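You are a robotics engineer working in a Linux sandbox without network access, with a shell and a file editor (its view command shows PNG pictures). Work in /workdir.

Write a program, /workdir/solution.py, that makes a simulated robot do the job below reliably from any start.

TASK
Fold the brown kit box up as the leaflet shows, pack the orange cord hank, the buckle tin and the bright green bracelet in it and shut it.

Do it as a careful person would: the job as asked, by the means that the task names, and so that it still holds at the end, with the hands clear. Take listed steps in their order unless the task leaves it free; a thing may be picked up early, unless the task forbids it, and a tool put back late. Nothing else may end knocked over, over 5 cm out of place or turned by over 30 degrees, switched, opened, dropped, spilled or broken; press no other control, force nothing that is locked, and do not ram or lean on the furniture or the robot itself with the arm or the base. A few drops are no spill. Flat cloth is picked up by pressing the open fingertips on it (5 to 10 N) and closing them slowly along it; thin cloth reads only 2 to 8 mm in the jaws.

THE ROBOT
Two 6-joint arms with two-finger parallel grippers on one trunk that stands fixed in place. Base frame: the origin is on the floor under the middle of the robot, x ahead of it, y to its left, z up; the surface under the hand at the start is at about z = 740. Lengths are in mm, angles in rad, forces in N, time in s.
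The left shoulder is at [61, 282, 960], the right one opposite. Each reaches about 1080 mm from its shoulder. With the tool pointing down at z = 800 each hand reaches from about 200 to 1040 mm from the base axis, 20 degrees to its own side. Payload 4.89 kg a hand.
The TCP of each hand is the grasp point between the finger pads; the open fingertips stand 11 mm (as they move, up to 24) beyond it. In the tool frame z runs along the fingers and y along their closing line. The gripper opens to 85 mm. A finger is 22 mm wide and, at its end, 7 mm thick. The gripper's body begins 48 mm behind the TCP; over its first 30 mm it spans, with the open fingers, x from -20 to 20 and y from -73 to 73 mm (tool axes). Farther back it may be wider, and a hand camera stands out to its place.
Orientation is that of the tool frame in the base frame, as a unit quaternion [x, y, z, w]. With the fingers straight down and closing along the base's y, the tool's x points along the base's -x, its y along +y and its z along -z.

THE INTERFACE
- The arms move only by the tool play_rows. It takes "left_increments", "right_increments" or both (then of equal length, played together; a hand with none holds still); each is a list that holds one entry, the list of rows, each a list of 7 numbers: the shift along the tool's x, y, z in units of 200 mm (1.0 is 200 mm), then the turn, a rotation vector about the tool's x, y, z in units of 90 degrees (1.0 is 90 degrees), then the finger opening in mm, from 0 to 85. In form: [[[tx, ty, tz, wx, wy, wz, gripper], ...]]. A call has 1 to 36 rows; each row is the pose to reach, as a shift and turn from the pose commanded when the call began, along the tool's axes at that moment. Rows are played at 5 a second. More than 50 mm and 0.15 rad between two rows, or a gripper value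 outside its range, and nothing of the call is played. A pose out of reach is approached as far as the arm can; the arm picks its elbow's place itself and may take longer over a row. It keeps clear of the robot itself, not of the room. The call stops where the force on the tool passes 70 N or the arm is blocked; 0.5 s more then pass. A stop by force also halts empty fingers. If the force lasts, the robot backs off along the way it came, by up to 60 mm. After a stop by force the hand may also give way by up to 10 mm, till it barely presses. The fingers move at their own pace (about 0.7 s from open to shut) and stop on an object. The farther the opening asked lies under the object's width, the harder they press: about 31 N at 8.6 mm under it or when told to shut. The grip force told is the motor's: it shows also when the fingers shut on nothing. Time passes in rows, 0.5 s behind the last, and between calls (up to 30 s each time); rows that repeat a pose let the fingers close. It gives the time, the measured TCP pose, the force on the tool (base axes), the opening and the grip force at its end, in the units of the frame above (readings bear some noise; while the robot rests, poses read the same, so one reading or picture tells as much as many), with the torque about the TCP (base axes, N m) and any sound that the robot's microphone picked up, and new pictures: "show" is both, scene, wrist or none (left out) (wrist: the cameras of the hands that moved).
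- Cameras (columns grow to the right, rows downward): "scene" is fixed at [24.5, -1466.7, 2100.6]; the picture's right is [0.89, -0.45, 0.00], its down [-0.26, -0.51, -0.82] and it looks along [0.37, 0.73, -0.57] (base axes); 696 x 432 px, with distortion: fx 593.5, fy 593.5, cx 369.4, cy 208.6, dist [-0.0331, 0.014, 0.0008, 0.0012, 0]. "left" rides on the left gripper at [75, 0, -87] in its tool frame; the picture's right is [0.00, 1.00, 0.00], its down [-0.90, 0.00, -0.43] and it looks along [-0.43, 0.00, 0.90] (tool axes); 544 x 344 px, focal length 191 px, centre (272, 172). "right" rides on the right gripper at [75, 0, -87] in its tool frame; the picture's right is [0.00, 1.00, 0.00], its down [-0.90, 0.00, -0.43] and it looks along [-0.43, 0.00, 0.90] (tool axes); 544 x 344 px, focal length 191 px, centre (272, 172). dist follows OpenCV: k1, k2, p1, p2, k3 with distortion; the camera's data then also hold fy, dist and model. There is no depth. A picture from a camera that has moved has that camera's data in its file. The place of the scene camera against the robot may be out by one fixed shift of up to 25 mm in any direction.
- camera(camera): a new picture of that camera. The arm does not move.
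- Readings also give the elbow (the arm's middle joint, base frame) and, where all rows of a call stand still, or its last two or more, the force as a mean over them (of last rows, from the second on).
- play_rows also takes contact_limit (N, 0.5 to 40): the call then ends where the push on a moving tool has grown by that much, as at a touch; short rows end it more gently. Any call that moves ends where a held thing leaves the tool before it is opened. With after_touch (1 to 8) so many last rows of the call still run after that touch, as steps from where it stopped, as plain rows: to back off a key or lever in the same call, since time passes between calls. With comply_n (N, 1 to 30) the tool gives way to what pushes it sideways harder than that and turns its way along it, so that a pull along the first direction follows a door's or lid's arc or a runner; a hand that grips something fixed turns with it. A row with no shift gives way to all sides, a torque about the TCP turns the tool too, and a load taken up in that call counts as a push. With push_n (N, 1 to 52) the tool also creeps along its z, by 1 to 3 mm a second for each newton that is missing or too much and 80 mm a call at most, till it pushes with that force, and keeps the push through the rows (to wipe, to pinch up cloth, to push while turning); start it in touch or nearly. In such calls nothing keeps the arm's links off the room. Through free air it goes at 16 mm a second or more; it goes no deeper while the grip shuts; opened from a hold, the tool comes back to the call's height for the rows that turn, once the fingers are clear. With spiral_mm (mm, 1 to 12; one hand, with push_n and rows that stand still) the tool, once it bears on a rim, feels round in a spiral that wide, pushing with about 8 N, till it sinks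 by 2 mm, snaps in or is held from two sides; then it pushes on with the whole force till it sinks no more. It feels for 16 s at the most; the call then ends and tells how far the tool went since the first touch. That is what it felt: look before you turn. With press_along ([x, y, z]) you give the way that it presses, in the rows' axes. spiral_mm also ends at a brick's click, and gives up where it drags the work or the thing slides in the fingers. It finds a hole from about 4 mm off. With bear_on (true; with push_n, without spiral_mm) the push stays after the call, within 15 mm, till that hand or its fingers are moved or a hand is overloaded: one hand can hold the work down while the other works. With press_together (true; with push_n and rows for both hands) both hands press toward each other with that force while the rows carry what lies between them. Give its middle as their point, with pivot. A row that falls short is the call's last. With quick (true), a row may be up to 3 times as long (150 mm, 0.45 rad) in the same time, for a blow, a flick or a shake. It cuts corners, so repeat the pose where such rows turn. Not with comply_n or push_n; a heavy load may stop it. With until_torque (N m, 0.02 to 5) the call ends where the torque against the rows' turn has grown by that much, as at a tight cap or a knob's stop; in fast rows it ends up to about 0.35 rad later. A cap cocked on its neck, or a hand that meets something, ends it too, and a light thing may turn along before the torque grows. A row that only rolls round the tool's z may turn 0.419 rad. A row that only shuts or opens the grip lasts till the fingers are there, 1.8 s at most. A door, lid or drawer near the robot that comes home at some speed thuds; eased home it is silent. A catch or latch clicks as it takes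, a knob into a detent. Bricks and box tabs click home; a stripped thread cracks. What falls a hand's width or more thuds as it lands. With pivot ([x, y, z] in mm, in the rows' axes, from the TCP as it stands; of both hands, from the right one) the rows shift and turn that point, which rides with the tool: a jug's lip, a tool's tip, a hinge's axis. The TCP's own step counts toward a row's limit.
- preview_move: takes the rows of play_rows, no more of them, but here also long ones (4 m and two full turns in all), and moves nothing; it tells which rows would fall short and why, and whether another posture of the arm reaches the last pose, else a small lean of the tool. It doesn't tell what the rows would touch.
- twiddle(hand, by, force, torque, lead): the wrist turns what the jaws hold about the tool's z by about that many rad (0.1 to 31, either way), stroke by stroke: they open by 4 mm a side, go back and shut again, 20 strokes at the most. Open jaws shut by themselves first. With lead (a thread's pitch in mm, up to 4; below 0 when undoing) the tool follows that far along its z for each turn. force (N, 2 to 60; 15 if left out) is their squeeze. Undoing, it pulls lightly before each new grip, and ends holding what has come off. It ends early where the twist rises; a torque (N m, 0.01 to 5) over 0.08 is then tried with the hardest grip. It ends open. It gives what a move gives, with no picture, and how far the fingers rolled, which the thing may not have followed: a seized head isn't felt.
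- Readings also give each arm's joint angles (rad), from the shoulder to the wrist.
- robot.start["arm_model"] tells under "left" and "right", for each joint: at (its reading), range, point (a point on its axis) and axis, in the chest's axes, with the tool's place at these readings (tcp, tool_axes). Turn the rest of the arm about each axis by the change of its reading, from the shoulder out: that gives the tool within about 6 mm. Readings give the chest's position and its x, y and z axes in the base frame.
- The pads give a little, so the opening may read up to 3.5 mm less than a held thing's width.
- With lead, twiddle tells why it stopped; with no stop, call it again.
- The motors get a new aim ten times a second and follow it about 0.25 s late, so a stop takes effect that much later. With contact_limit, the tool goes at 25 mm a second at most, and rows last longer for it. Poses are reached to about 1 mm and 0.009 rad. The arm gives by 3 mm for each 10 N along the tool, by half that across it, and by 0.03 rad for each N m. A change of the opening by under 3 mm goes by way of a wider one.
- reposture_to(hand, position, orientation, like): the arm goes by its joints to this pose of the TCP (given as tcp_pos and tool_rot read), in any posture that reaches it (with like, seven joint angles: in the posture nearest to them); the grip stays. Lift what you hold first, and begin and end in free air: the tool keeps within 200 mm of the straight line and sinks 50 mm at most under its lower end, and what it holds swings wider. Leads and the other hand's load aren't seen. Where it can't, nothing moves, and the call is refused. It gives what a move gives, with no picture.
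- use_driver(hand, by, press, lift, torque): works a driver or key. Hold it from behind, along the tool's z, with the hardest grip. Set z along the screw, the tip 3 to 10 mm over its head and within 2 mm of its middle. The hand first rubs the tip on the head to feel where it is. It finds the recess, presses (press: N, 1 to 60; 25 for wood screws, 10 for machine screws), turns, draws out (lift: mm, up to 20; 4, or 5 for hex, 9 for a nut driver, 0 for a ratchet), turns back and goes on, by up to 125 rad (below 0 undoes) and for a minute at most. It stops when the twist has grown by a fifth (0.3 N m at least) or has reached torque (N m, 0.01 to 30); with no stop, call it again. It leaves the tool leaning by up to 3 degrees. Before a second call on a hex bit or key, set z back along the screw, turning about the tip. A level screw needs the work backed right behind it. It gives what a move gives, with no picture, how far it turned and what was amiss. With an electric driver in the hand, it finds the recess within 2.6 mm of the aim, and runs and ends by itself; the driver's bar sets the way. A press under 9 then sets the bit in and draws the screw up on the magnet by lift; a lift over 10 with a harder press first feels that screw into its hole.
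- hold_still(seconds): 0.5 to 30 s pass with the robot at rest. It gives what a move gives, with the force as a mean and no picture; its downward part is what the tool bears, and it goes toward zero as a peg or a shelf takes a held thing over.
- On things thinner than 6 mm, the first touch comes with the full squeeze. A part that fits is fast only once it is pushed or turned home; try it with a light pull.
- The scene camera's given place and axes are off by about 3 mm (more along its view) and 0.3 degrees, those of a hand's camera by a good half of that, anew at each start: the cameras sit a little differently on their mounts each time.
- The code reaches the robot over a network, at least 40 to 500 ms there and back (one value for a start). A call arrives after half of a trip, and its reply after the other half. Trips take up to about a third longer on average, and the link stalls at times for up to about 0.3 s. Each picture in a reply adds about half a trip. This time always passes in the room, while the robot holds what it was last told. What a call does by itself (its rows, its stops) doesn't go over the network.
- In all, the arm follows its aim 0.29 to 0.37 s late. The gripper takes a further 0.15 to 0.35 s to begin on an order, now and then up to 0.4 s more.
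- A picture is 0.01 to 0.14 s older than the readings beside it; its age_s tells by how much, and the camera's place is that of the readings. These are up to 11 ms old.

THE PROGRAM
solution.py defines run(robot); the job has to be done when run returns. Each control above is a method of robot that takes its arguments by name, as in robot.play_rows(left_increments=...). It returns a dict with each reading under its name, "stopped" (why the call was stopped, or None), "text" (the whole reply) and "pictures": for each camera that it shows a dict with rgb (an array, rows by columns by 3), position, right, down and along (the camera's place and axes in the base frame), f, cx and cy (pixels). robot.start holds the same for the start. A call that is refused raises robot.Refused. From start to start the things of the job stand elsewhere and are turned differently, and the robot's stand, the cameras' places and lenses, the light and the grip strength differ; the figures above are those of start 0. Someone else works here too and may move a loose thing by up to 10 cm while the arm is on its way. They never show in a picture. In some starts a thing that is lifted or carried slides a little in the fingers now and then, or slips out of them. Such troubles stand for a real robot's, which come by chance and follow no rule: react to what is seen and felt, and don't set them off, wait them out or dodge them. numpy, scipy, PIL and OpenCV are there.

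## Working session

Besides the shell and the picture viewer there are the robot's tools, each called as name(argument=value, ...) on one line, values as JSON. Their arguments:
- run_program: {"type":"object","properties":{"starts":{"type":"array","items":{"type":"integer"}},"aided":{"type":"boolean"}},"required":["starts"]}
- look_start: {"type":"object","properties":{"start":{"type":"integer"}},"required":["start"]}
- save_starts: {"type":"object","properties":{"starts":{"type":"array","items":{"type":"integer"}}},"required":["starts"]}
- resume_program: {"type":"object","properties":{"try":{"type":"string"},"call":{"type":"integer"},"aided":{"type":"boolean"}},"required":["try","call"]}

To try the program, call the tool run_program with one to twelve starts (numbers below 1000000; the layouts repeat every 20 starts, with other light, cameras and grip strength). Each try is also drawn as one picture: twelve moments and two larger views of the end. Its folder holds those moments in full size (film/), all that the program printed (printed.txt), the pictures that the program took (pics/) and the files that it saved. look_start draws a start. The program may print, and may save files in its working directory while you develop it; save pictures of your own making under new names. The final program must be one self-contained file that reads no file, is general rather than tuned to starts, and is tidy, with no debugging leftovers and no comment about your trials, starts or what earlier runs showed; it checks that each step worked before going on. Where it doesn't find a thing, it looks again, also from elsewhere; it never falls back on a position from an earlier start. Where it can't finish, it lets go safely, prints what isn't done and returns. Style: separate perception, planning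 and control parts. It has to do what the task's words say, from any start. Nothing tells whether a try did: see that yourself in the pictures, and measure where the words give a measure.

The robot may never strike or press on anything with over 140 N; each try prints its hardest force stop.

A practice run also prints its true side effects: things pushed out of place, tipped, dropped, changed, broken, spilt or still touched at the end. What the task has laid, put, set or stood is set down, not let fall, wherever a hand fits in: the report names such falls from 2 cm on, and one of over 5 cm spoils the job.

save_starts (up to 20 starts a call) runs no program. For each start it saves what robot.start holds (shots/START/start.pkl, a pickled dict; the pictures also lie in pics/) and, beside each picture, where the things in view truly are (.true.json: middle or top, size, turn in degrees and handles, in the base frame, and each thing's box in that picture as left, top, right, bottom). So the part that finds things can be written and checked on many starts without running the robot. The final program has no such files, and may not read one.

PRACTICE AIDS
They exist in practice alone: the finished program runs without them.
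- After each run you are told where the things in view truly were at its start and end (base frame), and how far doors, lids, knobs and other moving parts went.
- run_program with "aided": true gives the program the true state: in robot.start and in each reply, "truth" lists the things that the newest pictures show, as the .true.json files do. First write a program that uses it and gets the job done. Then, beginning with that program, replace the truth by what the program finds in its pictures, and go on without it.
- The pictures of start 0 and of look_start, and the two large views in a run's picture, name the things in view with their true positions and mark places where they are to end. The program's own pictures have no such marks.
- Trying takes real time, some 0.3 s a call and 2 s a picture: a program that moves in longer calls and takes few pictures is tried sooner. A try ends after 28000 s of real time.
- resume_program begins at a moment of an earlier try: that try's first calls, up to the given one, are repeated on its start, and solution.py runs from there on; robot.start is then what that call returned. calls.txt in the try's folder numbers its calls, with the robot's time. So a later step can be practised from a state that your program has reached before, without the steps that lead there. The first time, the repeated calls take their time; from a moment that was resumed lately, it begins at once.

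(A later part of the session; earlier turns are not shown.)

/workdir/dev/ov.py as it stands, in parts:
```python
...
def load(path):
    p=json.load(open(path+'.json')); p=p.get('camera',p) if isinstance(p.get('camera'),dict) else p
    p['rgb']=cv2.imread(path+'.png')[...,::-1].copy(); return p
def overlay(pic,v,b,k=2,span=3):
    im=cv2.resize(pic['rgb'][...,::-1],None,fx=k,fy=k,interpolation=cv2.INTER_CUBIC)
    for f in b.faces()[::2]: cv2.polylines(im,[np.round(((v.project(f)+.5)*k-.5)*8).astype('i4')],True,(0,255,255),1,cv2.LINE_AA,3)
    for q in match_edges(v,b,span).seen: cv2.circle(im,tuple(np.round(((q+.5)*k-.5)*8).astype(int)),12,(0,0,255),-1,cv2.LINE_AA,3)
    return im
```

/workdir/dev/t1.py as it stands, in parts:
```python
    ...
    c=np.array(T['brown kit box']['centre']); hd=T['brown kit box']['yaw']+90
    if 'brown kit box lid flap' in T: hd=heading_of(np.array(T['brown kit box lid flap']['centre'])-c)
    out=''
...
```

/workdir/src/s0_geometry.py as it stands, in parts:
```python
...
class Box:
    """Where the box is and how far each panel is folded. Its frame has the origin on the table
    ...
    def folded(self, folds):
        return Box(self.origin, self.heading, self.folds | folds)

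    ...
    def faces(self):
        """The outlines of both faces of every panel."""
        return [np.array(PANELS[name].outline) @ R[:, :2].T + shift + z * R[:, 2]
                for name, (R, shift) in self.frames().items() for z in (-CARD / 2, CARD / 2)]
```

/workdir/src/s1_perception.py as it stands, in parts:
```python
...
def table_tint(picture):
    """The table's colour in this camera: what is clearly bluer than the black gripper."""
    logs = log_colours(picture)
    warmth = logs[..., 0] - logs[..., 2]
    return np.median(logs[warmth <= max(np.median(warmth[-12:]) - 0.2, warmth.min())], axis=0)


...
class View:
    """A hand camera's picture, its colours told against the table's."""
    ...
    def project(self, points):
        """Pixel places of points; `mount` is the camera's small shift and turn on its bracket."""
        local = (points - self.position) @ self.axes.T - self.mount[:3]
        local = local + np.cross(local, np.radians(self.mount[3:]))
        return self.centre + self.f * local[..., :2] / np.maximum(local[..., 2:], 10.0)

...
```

```bash
cd /workdir && cut -c1-190 runs/036_start4/printed.txt | sed 's/  */ /g'
```

```text
#4 3s box lr [812.1 -22.1] 97.1 q0.98 err[2.4 2.6] 0.1 t0 
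#4 3s thing hank l None true [893.0, 331.0, 750.0] tilt0
#4 3s thing hank r None true [893.0, 331.0, 750.0] tilt0
#6 8s thing hank l None true [893.0, 331.0, 750.0] tilt0
#9 14s table 582.0 542.0 1098 {'bracelet': array([ 784. , -335.6]), 'tin': array([ 968.5, -235.4]), 'hank': array([895. , 336.2])}
#11 18s thing hank l [895.7 332.1] err[2.7 1.1] z750 tilt0 0
#14 25s picked hank left [133. 0. 0.] w 29.8
#23 40s thing hank l [901. 382.1] err[2. 2.1] z750 tilt0 -0
#26 44s box lr [812.1 -22.1] 97.2 q0.98 err[2.4 2.6] 0.2 t0 
#29 49s box lr [810.2 -23.7] 97.8 q0.77 err[0.3 1.3] 0.8 t0 
#31 54s felt 739.70
#36 64s box lr [698.8 -1.1] 91.6 q0.95 err[1.9 2.8] -0.4 t0 
#39 68s box lr [697.2 -3.2] 92.3 q0.80 err[0.2 0.8] 0.3 t0 
#41 73s felt 739.60
#46 83s box lr [682.6 1.6] 89.5 q0.91 err[2.6 2.6] -0.5 t0 
#55 96s box lrlrlr [681.5 -0. ] 89.5 q0.72 err[1.5 1. ] -0.5 t0 
#55 96s calib [680.8 -0.9 739.7] 89.59 [-1.2 -1.5 -0.7 0.9 -2.5 0.7] [-1. -1. 0.3 -0.5 0.6 -0.1]
#59 107s box lr [680.5 -0.8] 89.6 q0.98 err[0.5 0.2] -0.4 t0 
#63 114s box l [680.6 -1. ] 89.6 q0.99 err[-0.4 0. ] -0.4 t0 
#77 152s box l [682.3 -1.5] 89.1 q0.77 err[0.3 0.5] 0.1 t0 ns:115 |lbe=-27 lfe=-27 ls=90
#90 195s box l [674. -1.5] 88.3 q0.62 err[-6. 0.4] -1.7 t0 fs:86 |lbe=-27 lfe=-27 ls=90 rbe=-36 rfe=-36 rs=92
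#96 216s >> row 4 (left hand): the held thing left the tool
#99 220s ear fbe 95 | lbe=-27 lfe=-27 ls=90 rbe=93 rfe=-36 rs=92
#106 241s ear nbe 80 | lbe=94 lfe=-27 ls=86 rbe=93 rfe=-36 rs=92
#110 252s box lr [673. -3.7] 91.8 q0.32 err[-5. -0.5] 1.8 t0 
#110 252s box lr [673.5 -3.7] 92.0 q0.33 err[-4.5 -0.6] 2.0 t0 
#113 261s box l [678. -2.7] 90.0 q0.83 err[-0. 0.3] -0.0 t0 
#117 270s box r [671. -1.5] 88.0 q0.49 err[-7.1 1.2] -2.0 t0 
#117 270s box r [671.1 -1.6] 88.0 q0.49 err[-6.9 1.2] -2.0 t0 
#120 276s box r [678.2 -1.6] 89.9 q0.73 err[0.2 1.4] -0.1 t0 
#126 298s ear ffe 95 | lbe=94 lfe=-27 ls=86 rbe=93 rfe=94 rs=90
#130 312s >> row 10 (right hand): the held thing left the tool
#134 320s ear nfe 80 | lbe=94 lfe=97 ls=90 rbe=93 rfe=94 rs=90
#136 324s box r [674.7 -1.1] 89.1 q0.63 err[-4.4 1.8] -0.9 t0 
#155 386s box r [674.5 -1. ] 89.3 q0.77 err[-3.5 1. ] -0.7 t0 fw:51 wt:54 iw:24 |fw=51 iw=35 lbe=94 lfe=89 ls=90 rbe=93 rfe=89 rs=91 wt=58
#159 400s >> row 5 (right hand): the held thing left the tool
#169 422s >> heard: click, click 
#171 426s box r [674.4 1.2] 88.8 q0.75 err[-4.6 3.1] -1.2 t0 fw:87 |fw=89 iw=89 lbe=94 lfe=90 ls=90 rbe=93 rfe=90 rs=91 wt=90
#175 435s box lr [671.2 -0.5] 88.8 q0.68 err[-4.8 1.4] -1.2 t0 
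#180 444s box l [670.6 -0.5] 88.7 q0.78 err[-5.5 0.4] -1.3 t0 
#192 478s box l [670.6 -0.7] 88.5 q0.82 err[-5.4 1.2] -1.5 t0 nw:96 |iw=89 lbe=94 llw=94 ls=90 rbe=93 rs=91 wt=90
#207 523s box l [670.2 -1. ] 89.0 q0.77 err[-4.9 0.9] -1.0 t0 fw:93 |iw=89 lbe=94 llw=94 ls=90 rbe=93 rlw=93 rs=91 wt=90
#218 558s box l [670.2 -3. ] 88.9 q0.76 err[-4.8 -1.1] -1.1 t0 flap:55 |iw=89 lbe=94 llw=94 ls=90 lf=57 rbe=93 rlw=93 rs=91 wt=90
#222 564s box lr [670. -3.] 89.4 q0.63 err[-4. -0.] -0.6 t0 
#226 570s box l [670. -3.1] 89.4 q0.72 err[-4. -0.1] -0.6 t0 
#240 618s box lr [673.2 -2.1] 90.3 q0.63 err[-0.8 0.9] 0.3 t1 bw:46 lid:21 |bw=46 fw=89 iw=89 lbe=94 lfe=90 llw=94 ls=90 rbe=93 rfe=90 rs=91 wt=90
#243 627s thing bracelet r [ 784.1 -336.9] err[0.1 2.1] z749 tilt0
#246 634s picked bracelet right [180 0 0] w 63.7
#247 634s box l [673.7 6.1] 90.0 q0.61 err[ 1.7 10.1] -0.0 t0 
#256 654s thing bracelet r [704.3 3. ] err[1.3 2. ] z752 tilt0
#259 658s box lr [673.3 2. ] 90.9 q0.51 err[1.4 6. ] 0.9 t0 
#259 658s box lr [673.3 2. ] 90.9 q0.52 err[1.4 6. ] 0.9 t0 
#262 664s box l [674. 5.9] 89.9 q0.61 err[2. 9.9] -0.1 t0 
#265 670s thing tin r [ 968. -233.] err[1. 4.] z749 tilt0
#268 677s picked tin right [ 75 -10 0] w 49.3
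#277 693s thing tin r None true [919.0, -243.0, 749.0] tilt0
#282 704s thing tin r [ 921.1 -241.2] err[2.1 1.8] z749 tilt0
#285 711s picked tin right [180 0 0] w 49.2
#286 711s box l [673.7 5.9] 89.9 q0.61 err[1.7 9.9] -0.1 t0 
#295 732s thing tin r [630.5 1.6] err[0.5 1.6] z752 tilt0
#298 736s box lr [673.4 1.4] 91.0 q0.53 err[1.5 5.4] 1.0 t0 
#298 736s box lr [673.4 1.4] 91.0 q0.53 err[1.5 5.4] 1.0 t0 
#301 741s box l [673.8 6. ] 90.0 q0.61 err[ 1.8 10. ] -0.0 t0 
#303 746s thing hank l [898.2 382. ] err[-0.8 2. ] z750 tilt0 -1
#306 753s picked hank left [134. 0. 0.] w 28.7
#307 753s box r [673.3 0.1] 91.1 q0.73 err[1.4 4.1] 1.1 t0 
#316 775s thing hank l [676.4 50.1] err[1.4 0.1] z753 tilt0 1
#319 778s box lr [673.8 2.3] 90.9 q0.53 err[1.9 6.3] 0.9 t0 
#319 778s box lr [673.8 2.3] 90.9 q0.53 err[1.9 6.3] 0.9 t0 
#322 784s box l [674.7 6.2] 90.0 q0.60 err[ 2.7 10.2] -0.0 t0 
#325 790s thing bracelet r [702.4 3.4] err[-0.6 2.4] z752 tilt0
#325 790s thing tin r [630.5 1.4] err[-0.5 1.4] z752 tilt0
#325 790s thing hank r [674.6 51.6] err[-0.4 1.6] z753 tilt0 1
#329 797s box lr [668.7 2.8] 89.1 q0.37 err[-3.4 6.7] -0.9 t0 
#329 797s box lr [668.7 2.7] 89.0 q0.38 err[-3.5 6.6] -1.0 t0 
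#332 804s box l [673.6 6.3] 89.9 q0.61 err[ 1.5 10.3] -0.1 t0 
#337 812s box l [675. 3.9] 88.9 q0.55 err[ 1.7 18. ] -0.1 t0 
#337 812s box l [675. 4.] 88.8 q0.55 err[ 1.7 18. ] -0.2 t0 
#358 880s box lr [703.5 -30.7] 48.0 q0.13 err[-35. 87.4] -41.0 t0 bw:11 lid:89 flap:48 |bw=45 iw=89 lbe=93 lfe=90 llw=94 ls=90 lid=21 lf=57 rbe=91 rlw=93 wt=90
#358 880s box lr [836.4 77.3] -7.4 q0.09 err[215.9 138.8] -96.4 t0 bw:44 lid:89 flap:130 |bw=45 iw=89 lbe=93 lfe=90 llw=94 ls=90 lid=21 lf=57 rbe=91 rlw=93 wt=90
#361 885s box l [ 664.5 -110.2] -1.6 q0.82 err[ 8.6 -6.8] -90.6 t0 bw:67 lid:108 flap:90 |bw=45 iw=89 lbe=93 lfe=90 llw=94 ls=90 lid=21 lf=57 rbe=91 rlw=93 wt=90
The box is folded, packed and shut.
#362 889s end fw=89 iw=89 lfe=90 llw=94 ls=90 lid=21 lf=57 rlw=93 wt=90 cpu 30
```

View /workdir/runs/036_start4/film.png

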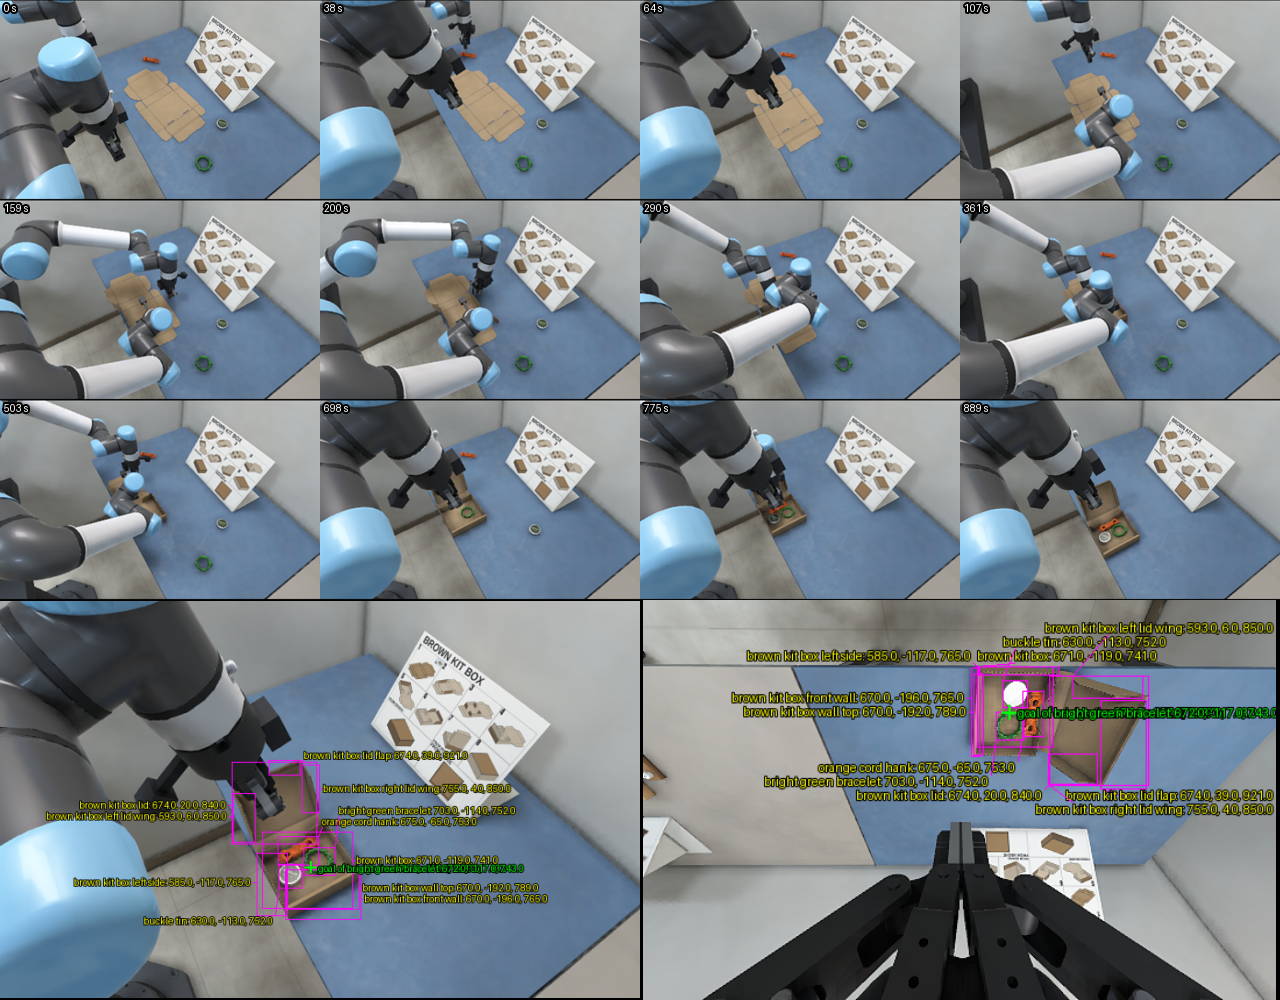

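```bash
cd /workdir && cat dev/ov.py dev/t3.py dev/mont.py; ls runs/036_start4 runs/036_start4/pics | head -20; ls runs/036_start4/pics | wc -l; cut -c1-190 runs/036_start1/printed.txt | sed 's/  */ /g' | head -90
```

```text
import json,pickle,time,sys
exec(open('/workdir/src/s0_geometry.py').read()+open('/workdir/src/s1_perception.py').read())
np.set_printoptions(precision=1,suppress=True,linewidth=200)
def load(path):
    p=json.load(open(path+'.json')); p=p.get('camera',p) if isinstance(p.get('camera'),dict) else p
    p['rgb']=cv2.imread(path+'.png')[...,::-1].copy(); return p
def overlay(pic,v,b,k=2,span=3):
    im=cv2.resize(pic['rgb'][...,::-1],None,fx=k,fy=k,interpolation=cv2.INTER_CUBIC)
    for f in b.faces()[::2]: cv2.polylines(im,[np.round(((v.project(f)+.5)*k-.5)*8).astype('i4')],True,(0,255,255),1,cv2.LINE_AA,3)
    for q in match_edges(v,b,span).seen: cv2.circle(im,tuple(np.round(((q+.5)*k-.5)*8).astype(int)),12,(0,0,255),-1,cv2.LINE_AA,3)
    return im
exec(open('/workdir/dev/ov.py').read())
D='runs/035_start4/pics/'
tint={h:table_tint(load(D+'000_'+h)) for h in HANDS}
S={'near side':90,'far side':90}; BE={ear_name(s,1):93 for s in (-1,1)}; FE={ear_name(s,-1):93 for s in (-1,1)}
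FW={'front wall':90,'wall top':90,'inner wall':90}; W={'near wing':94,'far wing':94,'flap':60}
cases=[('015_right',{},(679,0)),('049_right',S,(679,0)),('071_left',S|BE,(679,0)),('095_left',S|BE|FE|{'front wall':24,'wall top':34},(679,0)),('112_left',S|BE|FE|FW,(679,-1)),('159_right',S|BE|FE|FW|W,(679,-3)),('177_right',S|BE|FE|FW|W|{'back wall':46,'lid':21},(681,-3)),('180_right',S|BE|FE|FW|W|{'back wall':46,'lid':21},(680,-4)),('218_left',S|BE|FE|FW|W|{'back wall':87,'lid':86,'flap':91},(681,-8))]
ims=[]
for n,f,c in cases:
    p=load(D+n); h=n[4:]; v=View(p,h,tint[h],np.zeros(6)); b=Box([c[0]+2,c[1]-2,740],90,f)
    loose=[k for k in f if k not in ('wall top','inner wall')]; t0=time.time()
    b2,q=fit_edges([v],b,loose)
    print(n,b2.origin[:2],'%.1f q%.2f'%(b2.heading,q),{''.join(w[0] for w in k.split()):round(b2.folds[k]) for k in loose},[int(fold_by_outline([v],b2,ear_name(a,e),np.arange(-10,150,5))) for e in (-1,1) for a in (-1,1)],'%.1fs'%(time.time()-t0))
    ims.append(overlay(p,v,b2,1))
cv2.imwrite('tmp/m.png',np.vstack([np.hstack(ims[i:i+3]) for i in (0,3,6)]))
import sys,cv2,glob,numpy as np,os
# usage: mont.py out cols scale files...
out,cols,sc=sys.argv[1],int(sys.argv[2]),float(sys.argv[3]); ims=[]
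for f in sys.argv[4:]:
    im=cv2.resize(cv2.imread(f),(int(544*sc),int(344*sc)),interpolation=cv2.INTER_CUBIC if sc>1 else cv2.INTER_AREA)
    cv2.putText(im,os.path.basename(f)[:-4],(4,16),0,0.5,(0,0,255),1); ims.append(im)
while len(ims)%cols: ims.append(np.zeros_like(ims[0]))
cv2.imwrite(out,np.vstack([np.hstack(ims[i:i+cols]) for i in range(0,len(ims),cols)]))
runs/036_start4:
calls.txt
film
film.png
log.pkl
pics
printed.txt
solution.py

runs/036_start4/pics:
000_left.json
000_left.png
000_right.json
000_right.png
000_scene.json
000_scene.png
003_left.json
003_left.png
004_right.json
004_right.png
164
#4 3s box lr [751.5 109.9] -66.2 q0.99 err[ 0.8 -0.6] -0.2 t0 
#4 3s thing hank l None true [881.0, 345.0, 750.0] tilt0
#4 3s thing hank r None true [881.0, 345.0, 750.0] tilt0
#6 7s thing hank l None true [881.0, 345.0, 750.0] tilt0
#9 13s table 580.0 586.0 1231 {'bracelet': array([ 825.5, -307. ]), 'tin': array([ 665.4, -173.3]), 'hank': array([884. , 346.1])}
#11 16s thing bracelet r [ 827.2 -308.2] err[ 0.2 -2.2] z749 tilt0
#14 23s picked bracelet right [180 0 0] w 67.5
#23 37s thing bracelet r [ 819.4 -380.8] err[ 0.4 -1.8] z749 tilt0
#25 41s thing tin r [ 664.9 -174.2] err[-0.1 -0.2] z749 tilt0
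#28 48s picked tin right [180 0 0] w 49.9
#37 63s thing tin r [ 660.1 -400.2] err[ 1.1 -0.2] z749 tilt0
#40 66s box lr [751.7 110.1] -66.2 q0.99 err[ 1.1 -0.7] -0.2 t0 
#43 71s box lr [750. 108.2] -65.8 q0.62 err[-1.2 0.3] 0.2 t0 
#45 75s felt 739.61
#51 86s box lr [695.4 11.4] -85.8 q0.99 err[ 0.4 -0.4] 0.2 t0 
#55 91s box lr [694.3 9.5] -85.3 q0.60 err[-0.8 1.5] 0.7 t0 
#57 95s felt 739.73
#62 104s box lr [680.8 2.3] -90.1 q0.98 err[ 0.8 -1.3] -0.1 t0 
#71 116s box lrlrlr [680.8 0.9] -90.1 q0.71 err[0.8 0.1] -0.1 t0 
#71 116s calib [680.2 0.6 739.6] -90.09 [-1.5 -1.5 1.9 0.4 -0.5 -0.6] [-0.7 -0.4 -0.6 -0.8 -1.2 -0.5]
#75 123s box lr [680.4 0.2] -90.1 q0.97 err[0.4 0.8] -0.1 t0 
#80 130s box r [680.2 -0.1] -90.1 q0.98 err[-0.8 1.1] -0.1 t0 
#92 163s box r [681.3 0.2] -89.6 q0.72 err[-0.7 0.8] 0.4 t0 ns:124 |rbe=-33 rfe=-33 rs=92
#106 206s box r [675.9 -0.2] -89.4 q0.68 err[-4.1 1.1] 0.6 t0 fs:90 |lbe=-39 lfe=-39 ls=94 rbe=-33 rfe=-33 rs=92
#111 225s >> row 3 (right hand): the held thing left the tool
#114 228s ear fbe 100 | lbe=96 lfe=-39 ls=92 rbe=-33 rfe=-33 rs=92
#120 247s ear nbe 70 | lbe=96 lfe=-39 ls=92 rbe=94 rfe=-33 rs=83
#126 265s ear nbe 80 | lbe=96 lfe=-39 ls=92 rbe=100 rfe=-33 rs=84
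#130 277s box lr [677. 0.6] -91.1 q0.43 err[-2. 0.4] -1.1 t0 
#130 277s box lr [677.2 0.5] -91.0 q0.42 err[-1.8 0.5] -1.0 t0 
#133 282s box l [679.4 0.5] -90.2 q0.89 err[0.4 0.5] -0.2 t0 
#138 289s box l [680. 0.4] -90.2 q0.84 err[-0. 0.6] -0.2 t0 
#143 309s >> row 3 (left hand): the held thing left the tool
#146 313s ear ffe 100 | lbe=96 lfe=97 ls=92 rbe=100 rfe=-33 rs=84
#152 332s ear nfe 70 | lbe=96 lfe=96 ls=92 rbe=99 rfe=93 rs=88
#158 350s ear nfe 75 | lbe=96 lfe=96 ls=92 rbe=99 rfe=98 rs=89
#164 368s ear nfe 80 | lbe=96 lfe=96 ls=92 rbe=99 rfe=100 rs=88
#166 372s box l [678.6 1. ] -89.7 q0.58 err[-2.4 0.9] 0.3 t0 
#174 401s >> row 15 (left hand): the held thing left the tool
#177 405s >> row 1 (left hand): the held thing left the tool
#187 447s >> row 2 (left hand): the held thing left the tool
#192 452s box l [679.4 -0.6] -89.7 q0.79 err[-3.6 1.5] 0.3 t0 fw:49 wt:34 iw:28 |fw=49 iw=7 lbe=96 lfe=89 ls=92 rbe=99 rfe=89 rs=92 wt=57
#206 486s >> heard: click, click 
#208 490s box l [677.4 -1.3] -88.7 q0.69 err[-3.6 2.3] 1.3 t0 fw:87 |fw=89 iw=89 lbe=96 lfe=90 ls=91 rbe=99 rfe=90 rs=91 wt=90
#212 499s box lr [677.8 -0.3] -89.3 q0.83 err[-1.2 1.3] 0.7 t0 
#217 506s box r [675.3 -0.8] -88.7 q0.75 err[-3.8 1.7] 1.3 t0 
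#228 538s box r [675.8 -0.6] -88.7 q0.76 err[-3.3 1.5] 0.3 t0 nw:125 |iw=89 lbe=96 ls=91 rbe=99 rlw=94 rs=91 wt=90
#238 576s box r [674.6 -0.4] -89.1 q0.76 err[-4.4 1.4] 0.9 t0 fw:92 |iw=89 lbe=96 llw=93 ls=91 rbe=99 rlw=94 rs=91 wt=90
#252 612s box r [675.1 1.1] -89.1 q0.77 err[-3.9 -0.2] 0.9 t0 flap:58 |iw=89 lbe=96 llw=93 ls=91 lf=59 rbe=99 rlw=94 rs=91 wt=90
#256 618s box lr [676. 1.4] -89.7 q0.64 err[-2. 0.6] 0.3 t0 
#260 624s box r [675.5 0.9] -89.7 q0.76 err[-2.5 1.1] 0.3 t0 
#274 669s box lr [677. 1.] -89.8 q0.84 err[-1. 2.] 0.2 t0 bw:46 lid:22 |bw=46 fw=90 iw=86 lbe=96 lfe=90 ls=91 lid=22 rbe=99 rfe=90 rs=91 wt=94
#277 678s thing bracelet r [ 819.2 -381.7] err[ 0.2 -2.7] z749 tilt0
#280 684s picked bracelet right [180 0 0] w 66.9
#281 684s box l [677. 0.9] -90.1 q0.90 err[0. 2.1] -0.1 t0 
#290 705s thing bracelet r [707.3 3.1] err[ 1.3 -2.9] z752 tilt0
#293 708s box lr [676.6 0.1] -89.9 q0.87 err[-0.4 2.9] 0.1 t0 
#295 712s thing tin r [ 660. -401.6] err[ 1. -1.6] z749 tilt0
#298 718s picked tin right [180 0 0] w 49.0
#299 718s box l [677.2 0.8] -90.1 q0.91 err[0.2 2.2] -0.1 t0 
#309 743s thing tin r [635.2 8. ] err[ 0.2 -1. ] z752 tilt0
#312 746s box lr [676.4 0. ] -89.9 q0.87 err[-0.6 3. ] 0.1 t0 
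#314 750s thing hank l [881.2 343.4] err[ 0.2 -1.6] z750 tilt0 1
#317 757s picked hank left [250. 0. 0.] w 28.9
#318 757s box r [676.1 -1.7] -89.9 q0.77 err[-0.9 4.7] 0.1 t0 
#326 774s thing hank l [681.9 -39.8] err[4.9 0.2] z757 tilt90 -0
#329 778s box lr [676.5 0.1] -89.9 q0.83 err[-0.5 2.9] 0.1 t0 
#332 784s thing bracelet l [706.6 2.6] err[-0.4 -3.4] z752 tilt0
#332 784s thing tin l [635.2 7.6] err[ 0.2 -1.4] z752 tilt0
#332 784s thing hank l [678.2 -42.1] err[ 1.2 -2.1] z757 tilt90 -0
#336 790s box lr [675.2 0.8] -89.8 q0.59 err[-1.8 2.2] 0.2 t0 
#341 797s box r [673.3 0.7] -90.1 q0.66 err[-3.6 2.3] -0.1 t0 
#351 827s >> row 4 (right hand): the held thing left the tool
#364 865s box lr [677.1 7.1] -90.2 q0.94 err[0.1 0.9] -0.2 t0 bw:51 lid:59 flap:15 |fw=89 iw=84 lfe=90 llw=93 lid=56 lf=17 rbe=91 rfe=90 rlw=94 rs=91 wt=95
#369 875s box lr [676.2 6.7] -89.8 q0.60 err[-0.8 1.3] 0.2 t0 
#373 881s box r [676.7 7.7] -90.1 q0.94 err[-0.3 0.3] -0.1 t0 
#377 893s >> row 12 (right hand): the held thing left the tool
#385 913s >> row 9 (right hand): the held thing left the tool
#398 949s box lr [679.2 9.4] -89.6 q0.93 err[0.2 0.6] -0.6 t0 bw:51 lid:60 flap:-3 |fw=89 iw=85 lfe=90 llw=92 lid=57 rbe=90 rfe=90 rlw=93 rs=91 wt=94
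#403 960s box lr [678. 9.4] -89.6 q0.64 err[-1. 0.6] -0.6 t0 
#407 966s box r [678.6 9.5] -89.6 q0.93 err[-0.4 0.5] -0.6 t0 
#411 978s >> row 12 (right hand): the held thing left the tool
#419 998s >> row 9 (right hand): the held thing left the tool
#432 1035s box lr [681.8 93.9] -86.9 q0.85 err[0.8 1.1] 0.1 t0 bw:49 lid:58 flap:145 |bw=50 fw=89 iw=85 llw=92 lid=56 lf=-46 rbe=90 rfe=90 rlw=92 rs=91 wt=94
#438 1046s box lr [678. 112.6] -87.9 q0.19 err[ -2.3 -17.7] -0.9 t0 
#438 1046s box lr [680.4 93.8] -86.9 q0.50 err[-0.7 1.1] 0.1 t0 
#441 1054s box l [681.7 92.7] -86.8 q0.73 err[0.6 2.3] 0.2 t0 
#445 1062s box r [675.8 116.5] -86.9 q0.33 err[ -4. -21.7] 0.1 t0 
#445 1062s box r [708.3 100.5] 150.5 q0.06 err[ 18.2 -21. ] -122.5 t0 
#448 1067s box r [680.4 93.9] -86.7 q0.88 err[-0.6 1.1] 0.3 t0 
```

```bash
cd /workdir && cat > dev/ev.py <<'E'
exec(open('/workdir/dev/ov.py').read())
import functools
@functools.lru_cache(None)
def tint(run,h):
    import glob
    return table_tint(load(sorted(f for f in glob.glob(f'/workdir/runs/{run}/pics/*_{h}.png') if '000_' not in f)[0][:-4]))
def truth_box(T,b):
    if not T or 'box' not in T: return None
    t=T['box']; tb=Box([*t['centre'][:2],b.origin[2]],t['yaw']+90,b.folds); f={}
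    m={'left':'near','right':'far'} if tb.flip==1 else {'left':'far','right':'near'}
    for k,v in T.items():
        if 'now' in v:
            n=' '.join(m.get(w,w) for w in k.replace('lid wing','wing').replace('lid flap','flap').split())
            f[n]=v['now']
    return tb.folded(f)
def cases(run):
    L=pickle.load(open(f'/workdir/runs/{run}/log.pkl','rb')); cams=[]; T={}; out=[]
    for e in L:
        if 'cam' in e:
            cams.append(e)
            if e['truth']: T=T|e['truth']
        elif 'fit' in e:
            cs=cams[-len(e['fit']):]; g=Box(*e['guess'])
            out.append(dict(run=run,n=e['n'],files=[(f"/workdir/runs/{run}/pics/{c['n']:03d}_{c['cam']}",c['cam']) for c in cs],mounts=e['mounts'],guess=g,got=Box(*e['got']),loose=e['loose'],truth=truth_box(T,g)))
    return out
def views_of(c):
    pics=[load(f) for f,h in c['files']]
    return pics,[View(p,h,tint(c['run'],h),c['mounts'][h].copy()) for p,(f,h) in zip(pics,c['files'])]
def crop(im,v,b,k,size=(620,460)):
    q=np.vstack([v.project(f) for f in b.faces()]); c=(q.min(0)+q.max(0))/2*k
    c=np.clip(c,np.array(size)/2,np.array(im.shape[1::-1])-np.array(size)/2)
    return cv2.getRectSubPix(im,size,tuple(np.round(c)+.5))
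E
cat > dev/show.py <<'E'
exec(open('/workdir/dev/ev.py').read())
# show.py which k run:n[:i] ...
which,k=sys.argv[1],int(sys.argv[2]); ims=[]
for a in sys.argv[3:]:
    run,n,*i=a.split(':'); c=[c for c in cases(run) if c['n']==int(n)][0]; pics,vs=views_of(c); i=int(i[0]) if i else 0
    b=c[which if which!='raw' else 'got']; im=overlay(pics[i],vs[i],b,k) if which!='raw' else cv2.resize(pics[i]['rgb'][...,::-1],None,fx=k,fy=k,interpolation=cv2.INTER_CUBIC)
    im=crop(im,vs[i],b,k); cv2.putText(im,a,(4,16),0,.5,(0,0,255),1); ims.append(im)
if len(ims)%2: ims.append(ims[0]*0)
cv2.imwrite('/workdir/tmp/m.png',np.vstack([np.hstack(ims[i:i+2]) for i in range(0,len(ims),2)]))
E
python3 dev/show.py truth 3 036_start4:90 036_start4:180 036_start4:247 036_start4:337
```

```text
Traceback (most recent call last):
  File "/workdir/dev/show.py", line 5, in <module>
    run,n,*i=a.split(':'); c=[c for c in cases(run) if c['n']==int(n)][0]; pics,vs=views_of(c); i=int(i[0]) if i else 0
                                                                                   ~~~~~~~~^^^
  File "<string>", line 27, in views_of
  File "<string>", line 5, in load
FileNotFoundError: [Errno 2] No such file or directory: '/workdir/runs/036_start4/pics/090_left.json'
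```

View /workdir/tmp/m.png

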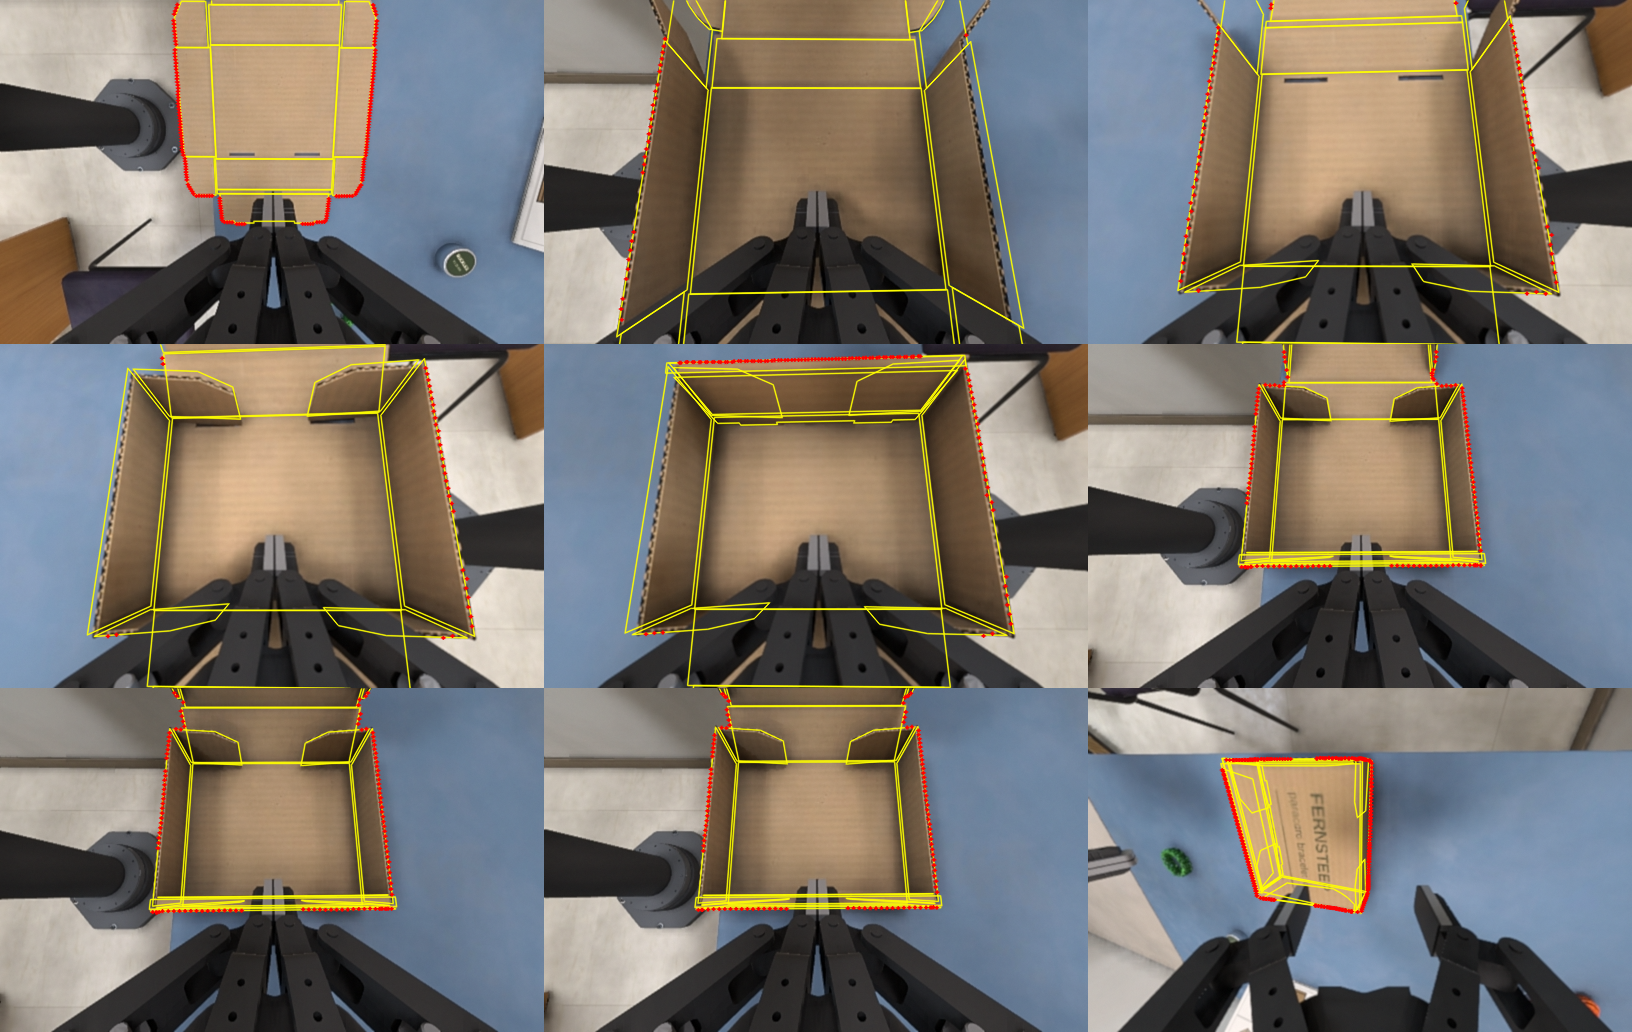

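```bash
cd /workdir && python3 - <<'E'
s=open('dev/ev.py').read()
s=s.replace("cams=[]; T={}; out=[]","cams=[]; T={}; out=[]\n    import glob; fs=sorted(f[:-4] for f in glob.glob(f'/workdir/runs/{run}/pics/*.png') if '/000_' not in f)")
s=s.replace("            cams.append(e)\n","            e['file']=fs[len(cams)]; assert e['file'].endswith(e['cam']); cams.append(e)\n")
s=s.replace("""f"/workdir/runs/{run}/pics/{c['n']:03d}_{c['cam']}\"""","c['file']")
open('dev/ev.py','w').write(s)
E
rm tmp/m.png; python3 dev/show.py truth 3 036_start4:90 036_start4:180 036_start4:247 036_start4:337
```

```text
(no output)
```

View /workdir/tmp/m.png

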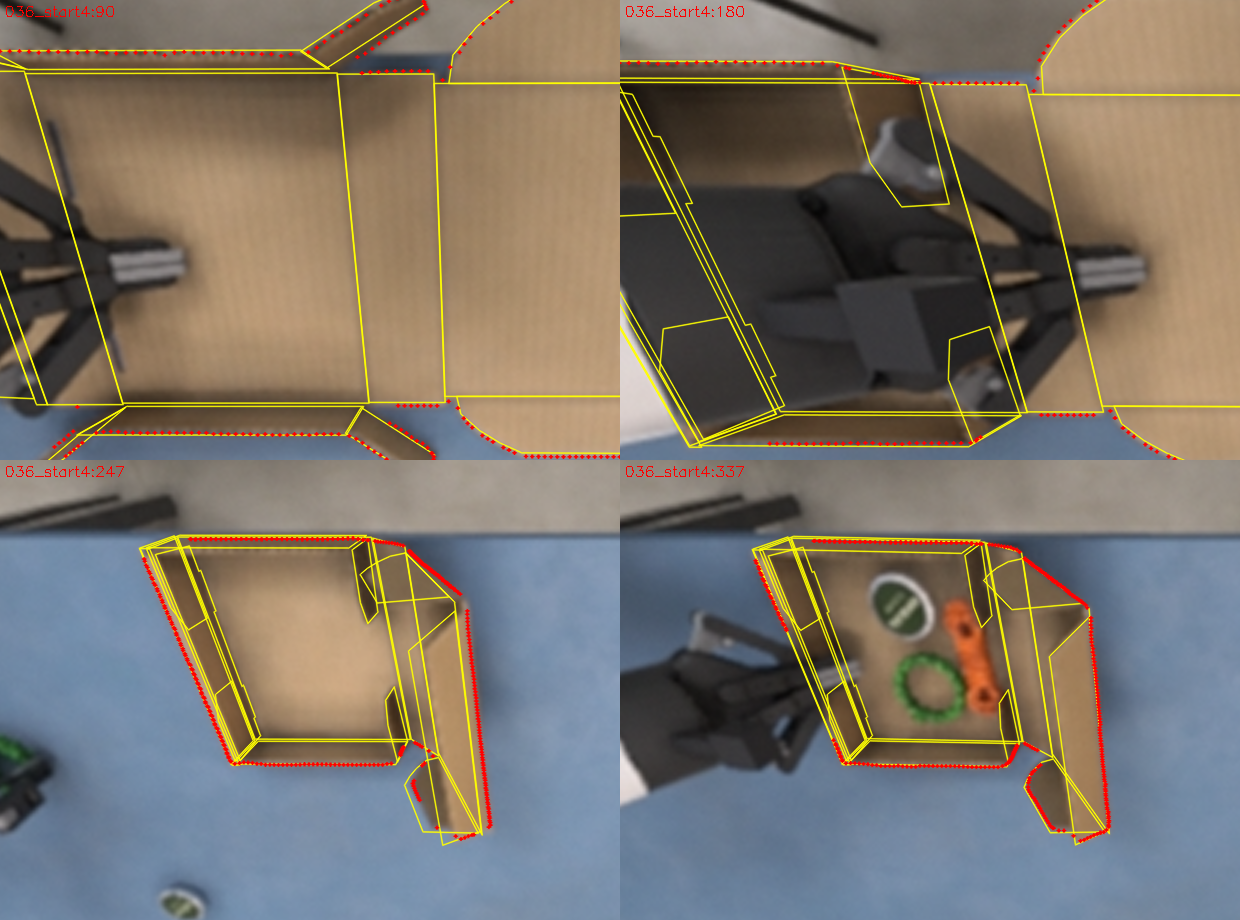

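```bash
cd /workdir && python3 dev/show.py got 3 036_start4:247 036_start4:337 036_start4:329:0 036_start4:329:1; python3 - <<'E'
exec(open('/workdir/dev/ev.py').read())
for c in cases('036_start4'):
    if c['n'] in (247,337): print({k:(round(v),round(c['truth'].folds[k])) for k,v in c['got'].folds.items()},c['truth'].origin)
E
```

```text
{'base': (0, 0), 'front wall': (90, 89), 'wall top': (90, 90), 'inner wall': (90, 89), 'back wall': (46, 46), 'lid': (21, 21), 'flap': (55, 57), 'near side': (115, 90), 'near front ear': (80, 90), 'near back ear': (80, 94), 'near wing': (96, 94), 'far side': (86, 91), 'far front ear': (95, 90), 'far back ear': (95, 93), 'far wing': (93, 93)} [672.   -4.  739.6]
{'base': (0, 0), 'front wall': (90, 89), 'wall top': (90, 90), 'inner wall': (90, 89), 'back wall': (46, 42), 'lid': (21, 20), 'flap': (55, 57), 'near side': (115, 90), 'near front ear': (80, 90), 'near back ear': (80, 93), 'near wing': (96, 94), 'far side': (86, 91), 'far front ear': (95, 90), 'far back ear': (95, 91), 'far wing': (93, 93)} [673.  -14.  739.6]
{'base': (0, 0), 'front wall': (90, 89), 'wall top': (90, 90), 'inner wall': (90, 89), 'back wall': (46, 42), 'lid': (21, 20), 'flap': (55, 57), 'near side': (115, 90), 'near front ear': (80, 90), 'near back ear': (80, 93), 'near wing': (96, 94), 'far side': (86, 91), 'far front ear': (95, 90), 'far back ear': (95, 91), 'far wing': (93, 93)} [673.  -14.  739.6]
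```

View /workdir/tmp/m.png

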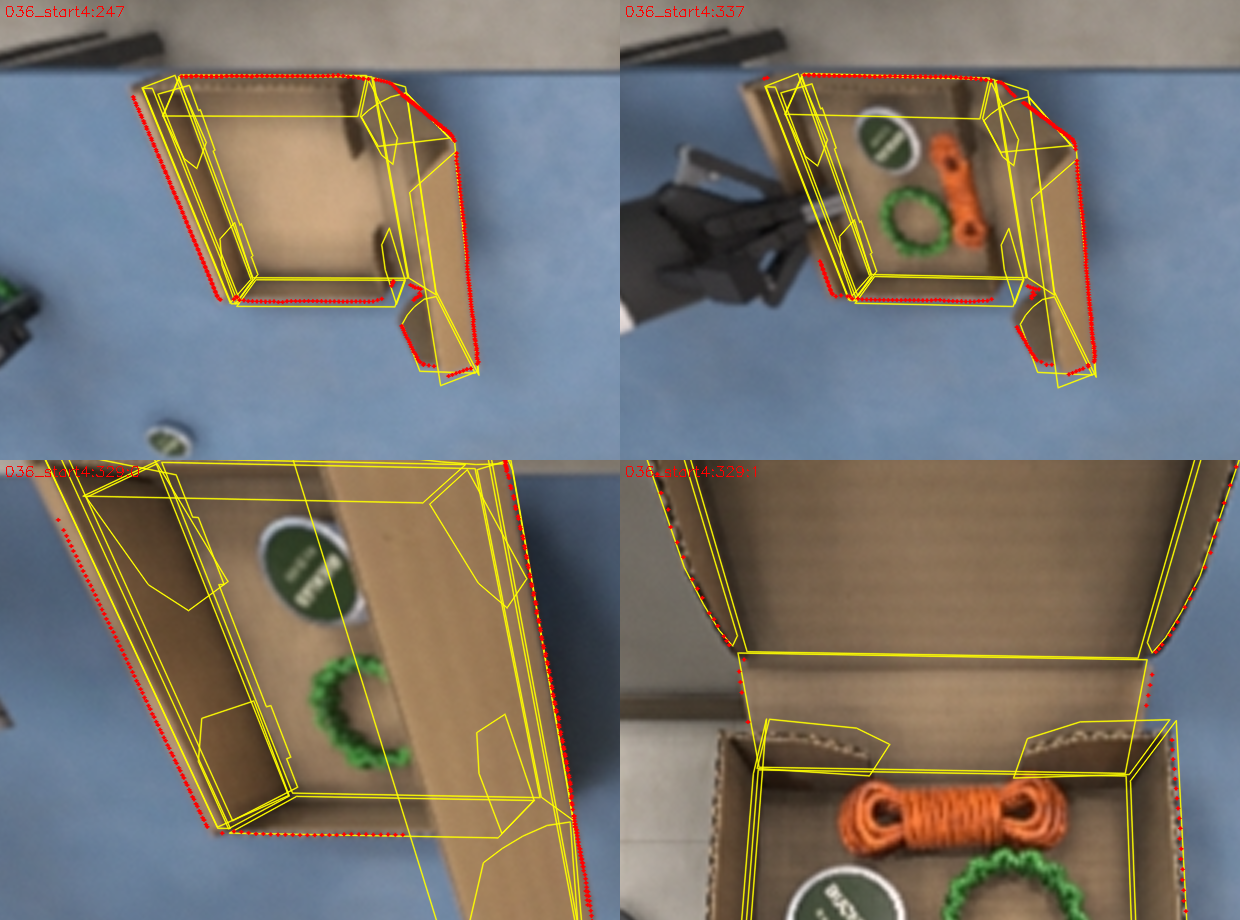

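```bash
cd /workdir && grep -n "def tuck" -A48 dev/e14.py | cut -c1-220 | head -120; tail -32 runs/035_start4/printed.txt | cut -c1-200; sed -n 340,365p runs/036_start1/calls.txt | cut -c1-200; ls runs/036_start1/film
```

```text
#152 stop t454.0 | l tip[ 0.2 52.  50.2] e[ 0.2  0.7 -1.3] F[0.4 2.1 2. ] w68.1 | r tip[ -0.9 -87.4  25.3] e[-1.  -0.4 -0.4] F[-1.  -2.6  0.2] w0.0
#153  bw=91 fw=90 iw=85 lbe=93 lfe=90 llw=94 lid=50 lf=60 rbe=93 rfe=90 wt=94 [680.0, -4.0, 741.0] y1.0 t0
#154 66 t457.3 | l tip[ 0.9 40.9 47.8] e[ 0.9  0.3 -1.3] F[-0.2  2.6  0.8] w74.3 | r tip[ -0.8 -87.4  25.4] e[-0.9 -0.4 -0.3] F[-0.2 -1.8  0.2] w0.0
#155  bw=91 fw=90 iw=85 lbe=93 lfe=90 llw=94 lid=67 lf=60 rbe=93 rfe=90 wt=94 [681.0, -4.0, 742.0] y0.0 t0
#156 tuck t463.6 | l tip[ 1.  41.7 52.1] e[1.  1.3 2.8] F[-1.   4.3 10.2] w75.8 | r tip[ -0.6 -71.2  53.9] e[-0.6 -0.5 -1.2] F[ 0.5 -3.8 -4. ] w0.0
#157  bw=85 fw=89 iw=85 lbe=93 lfe=90 llw=94 lid=68 lf=93 rbe=93 rfe=90 wt=94 [681.0, -7.0, 741.0] y0.0 t0
   >> 158  [] stopped in row 5 (left hand): the held thing left the tool; the co
      settled by [-0.2 -0.1  2.4] [-0.3  0.  -1.1]
#160 lid 73 t468.2 | l tip[ 0.4 40.9 45.8] e[ 0.3  0.5 -0.4] F[1.8 1.8 5. ] w73.1 | r tip[  0.5 -71.2  55.6] e[ 0.5 -0.5  0.5] F[-0.4 -2.1  0.2] w0.0
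#161  bw=89 fw=89 iw=85 lbe=91 lfe=90 llw=94 lid=74 lf=108 rbe=93 rfe=90 wt=94 [681.0, -4.0, 741.0] y1.0 t0
   >> 162  [] stopped in row 5 (left hand): the held thing left the tool; the co
      settled by [0.1 0.  0.1] [ 0.   0.1 -0.1]
#164 lid 78 t474.2 | l tip[-0.1 39.8 42.8] e[-0.  -0.5 -0.5] F[-0.3  1.6 -0.9] w84.9 | r tip[ -0.2 -70.3  55.5] e[-0.2  0.2  0.4] F[-0.1 -1.2  0.2] w0.0
#165  bw=86 fw=89 iw=85 lbe=89 lfe=90 llw=94 lid=82 lf=94 rbe=89 rfe=90 wt=94 [681.0, 1.0, 742.0] y1.0 t0
#166 lid 82 t476.4 | l tip[ 0.4 40.3 43.9] e[0.3 0.1 2.8] F[-0.7  3.8  5.4] w71.8 | r tip[  0.1 -71.4  53.8] e[ 0.  -0.8 -1.3] F[ 0.9 -4.3 -0. ] w0.0
#167  bw=86 fw=89 iw=85 lbe=89 lfe=90 llw=94 lid=82 lf=113 rbe=89 rfe=90 wt=94 [681.0, -7.0, 741.0] y0.0 t0
#168 out t479.2 | l tip[ 0.3 39.9 42.6] e[ 0.2 -0.5  1.5] F[-0.1  1.   3.2] w71.0 | r tip[   0.4 -104.8   58.1] e[ 0.3  0.5 -0.1] F[-0.7  0.5 -0.6] w0.0
#169  bw=87 fw=89 iw=85 lbe=89 lfe=90 llw=94 lid=83 lf=92 rbe=89 rfe=90 wt=94 [681.0, -8.0, 741.0] y1.0 t0
   >> 171  [] stopped in row 9 (left hand): the held thing left the tool; the co
      settled by [0.1 0.1 0. ] [0.1 0.  0.1]
#173 press t488.8 | l tip[-0.2 40.2 41.6] e[-0.2 -0.2  0.5] F[ 0.6 -0.2 -1.2] w70.2 | r tip[  0.1 -38.   71.3] e[0. 0. 0.] F[ 0.1 -0.  -0.3] w0.0
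#174  bw=87 fw=89 iw=85 lbe=89 lfe=90 llw=94 lid=86 lf=91 rbe=89 rfe=90 wt=94 [681.0, -8.0, 741.0] y1.0 t0
#175 back off t491.9 | l tip[ -0.5 100.4 120.7] e[-0.5  0.  -0.4] F[ 0.8 -0.3 -0.2] w70.2 | r tip[  0.1 -38.   71.3] e[0. 0. 0.] F[-0.8 -0.4  0. ] w0.0
#176  fw=89 iw=85 lfe=90 llw=94 ls=90 lid=86 lf=91 rfe=90 rlw=96 rs=91 wt=94 [681.0, -8.0, 741.0] y1.0 t0
#177 free t499.0 | l tip[ -0.4 100.3 120.5] e[-0.4 -0.1 -0.6] F[-0.1 -0.1 -0. ] w70.2 | r tip[  -0.3 -129.2  134.9] e[-0.4  0.6  0.1] F[-0.   0.1  0.2] w0.0
#178  bw=87 fw=89 iw=85 lbe=89 lfe=90 llw=94 lid=86 lf=91 rbe=89 rfe=90 wt=94 [681.0, -8.0, 741.0] y1.0 t0
#178 free L t499.0 | l tip[ -0.4 100.3 120.5] e[-0.4 -0.1 -0.6] F[-0.1 -0.1 -0. ] w70.2 | r tip[  -0.3 -129.2  134.9] e[-0.4  0.6  0.1] F[-0.   0.1  0.2] w0.0
#179  bw=87 fw=89 iw=85 lbe=89 lfe=90 llw=94 lid=86 lf=91 rbe=89 rfe=90 wt=94 [681.0, -8.0, 741.0] y1.0 t0
#179 later t499.0 | l tip[ -0.4 100.3 120.5] e[-0.4 -0.1 -0.6] F[-0.1 -0.1 -0. ] w70.2 | r tip[  -0.3 -129.2  134.9] e[-0.4  0.6  0.1] F[-0.   0.1  0.2] w0.0
#180  bw=87 fw=89 iw=85 lbe=89 lfe=90 llw=94 lid=86 lf=91 rbe=89 rfe=90 wt=94 [681.0, -8.0, 741.0] y1.0 t0
#180 later t499.0 | l tip[ -0.4 100.3 120.5] e[-0.4 -0.1 -0.6] F[-0.1 -0.1 -0. ] w70.2 | r tip[  -0.3 -129.2  134.9] e[-0.4  0.6  0.1] F[-0.   0.1  0.2] w0.0
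#181  bw=87 fw=89 llw=94 ls=90 lid=86 lf=91 rs=91 wt=94
340 797.1 s play_rows
341 797.1 s camera
342 799.8 s play_rows
343 802.9 s play_rows
344 806.2 s play_rows
345 810.0 s play_rows
346 812.5 s play_rows
347 814.4 s play_rows
348 817.3 s play_rows
349 823.1 s play_rows
350 825.4 s play_rows
351 826.8 s play_rows
352 828.1 s hold_still
353 830.7 s play_rows
354 833.1 s play_rows
355 834.8 s play_rows
356 842.6 s play_rows
357 844.5 s play_rows
358 847.2 s play_rows
359 852.5 s play_rows
360 855.2 s play_rows
361 859.5 s play_rows
362 865.1 s hold_still
363 865.3 s camera
364 865.4 s camera
365 868.6 s play_rows
00_0s.png
01_41s.png
02_80s.png
03_120s.png
04_180s.png
05_258s.png
06_368s.png
07_516s.png
08_714s.png
09_835s.png
10_978s.png
11_1142s.png
```

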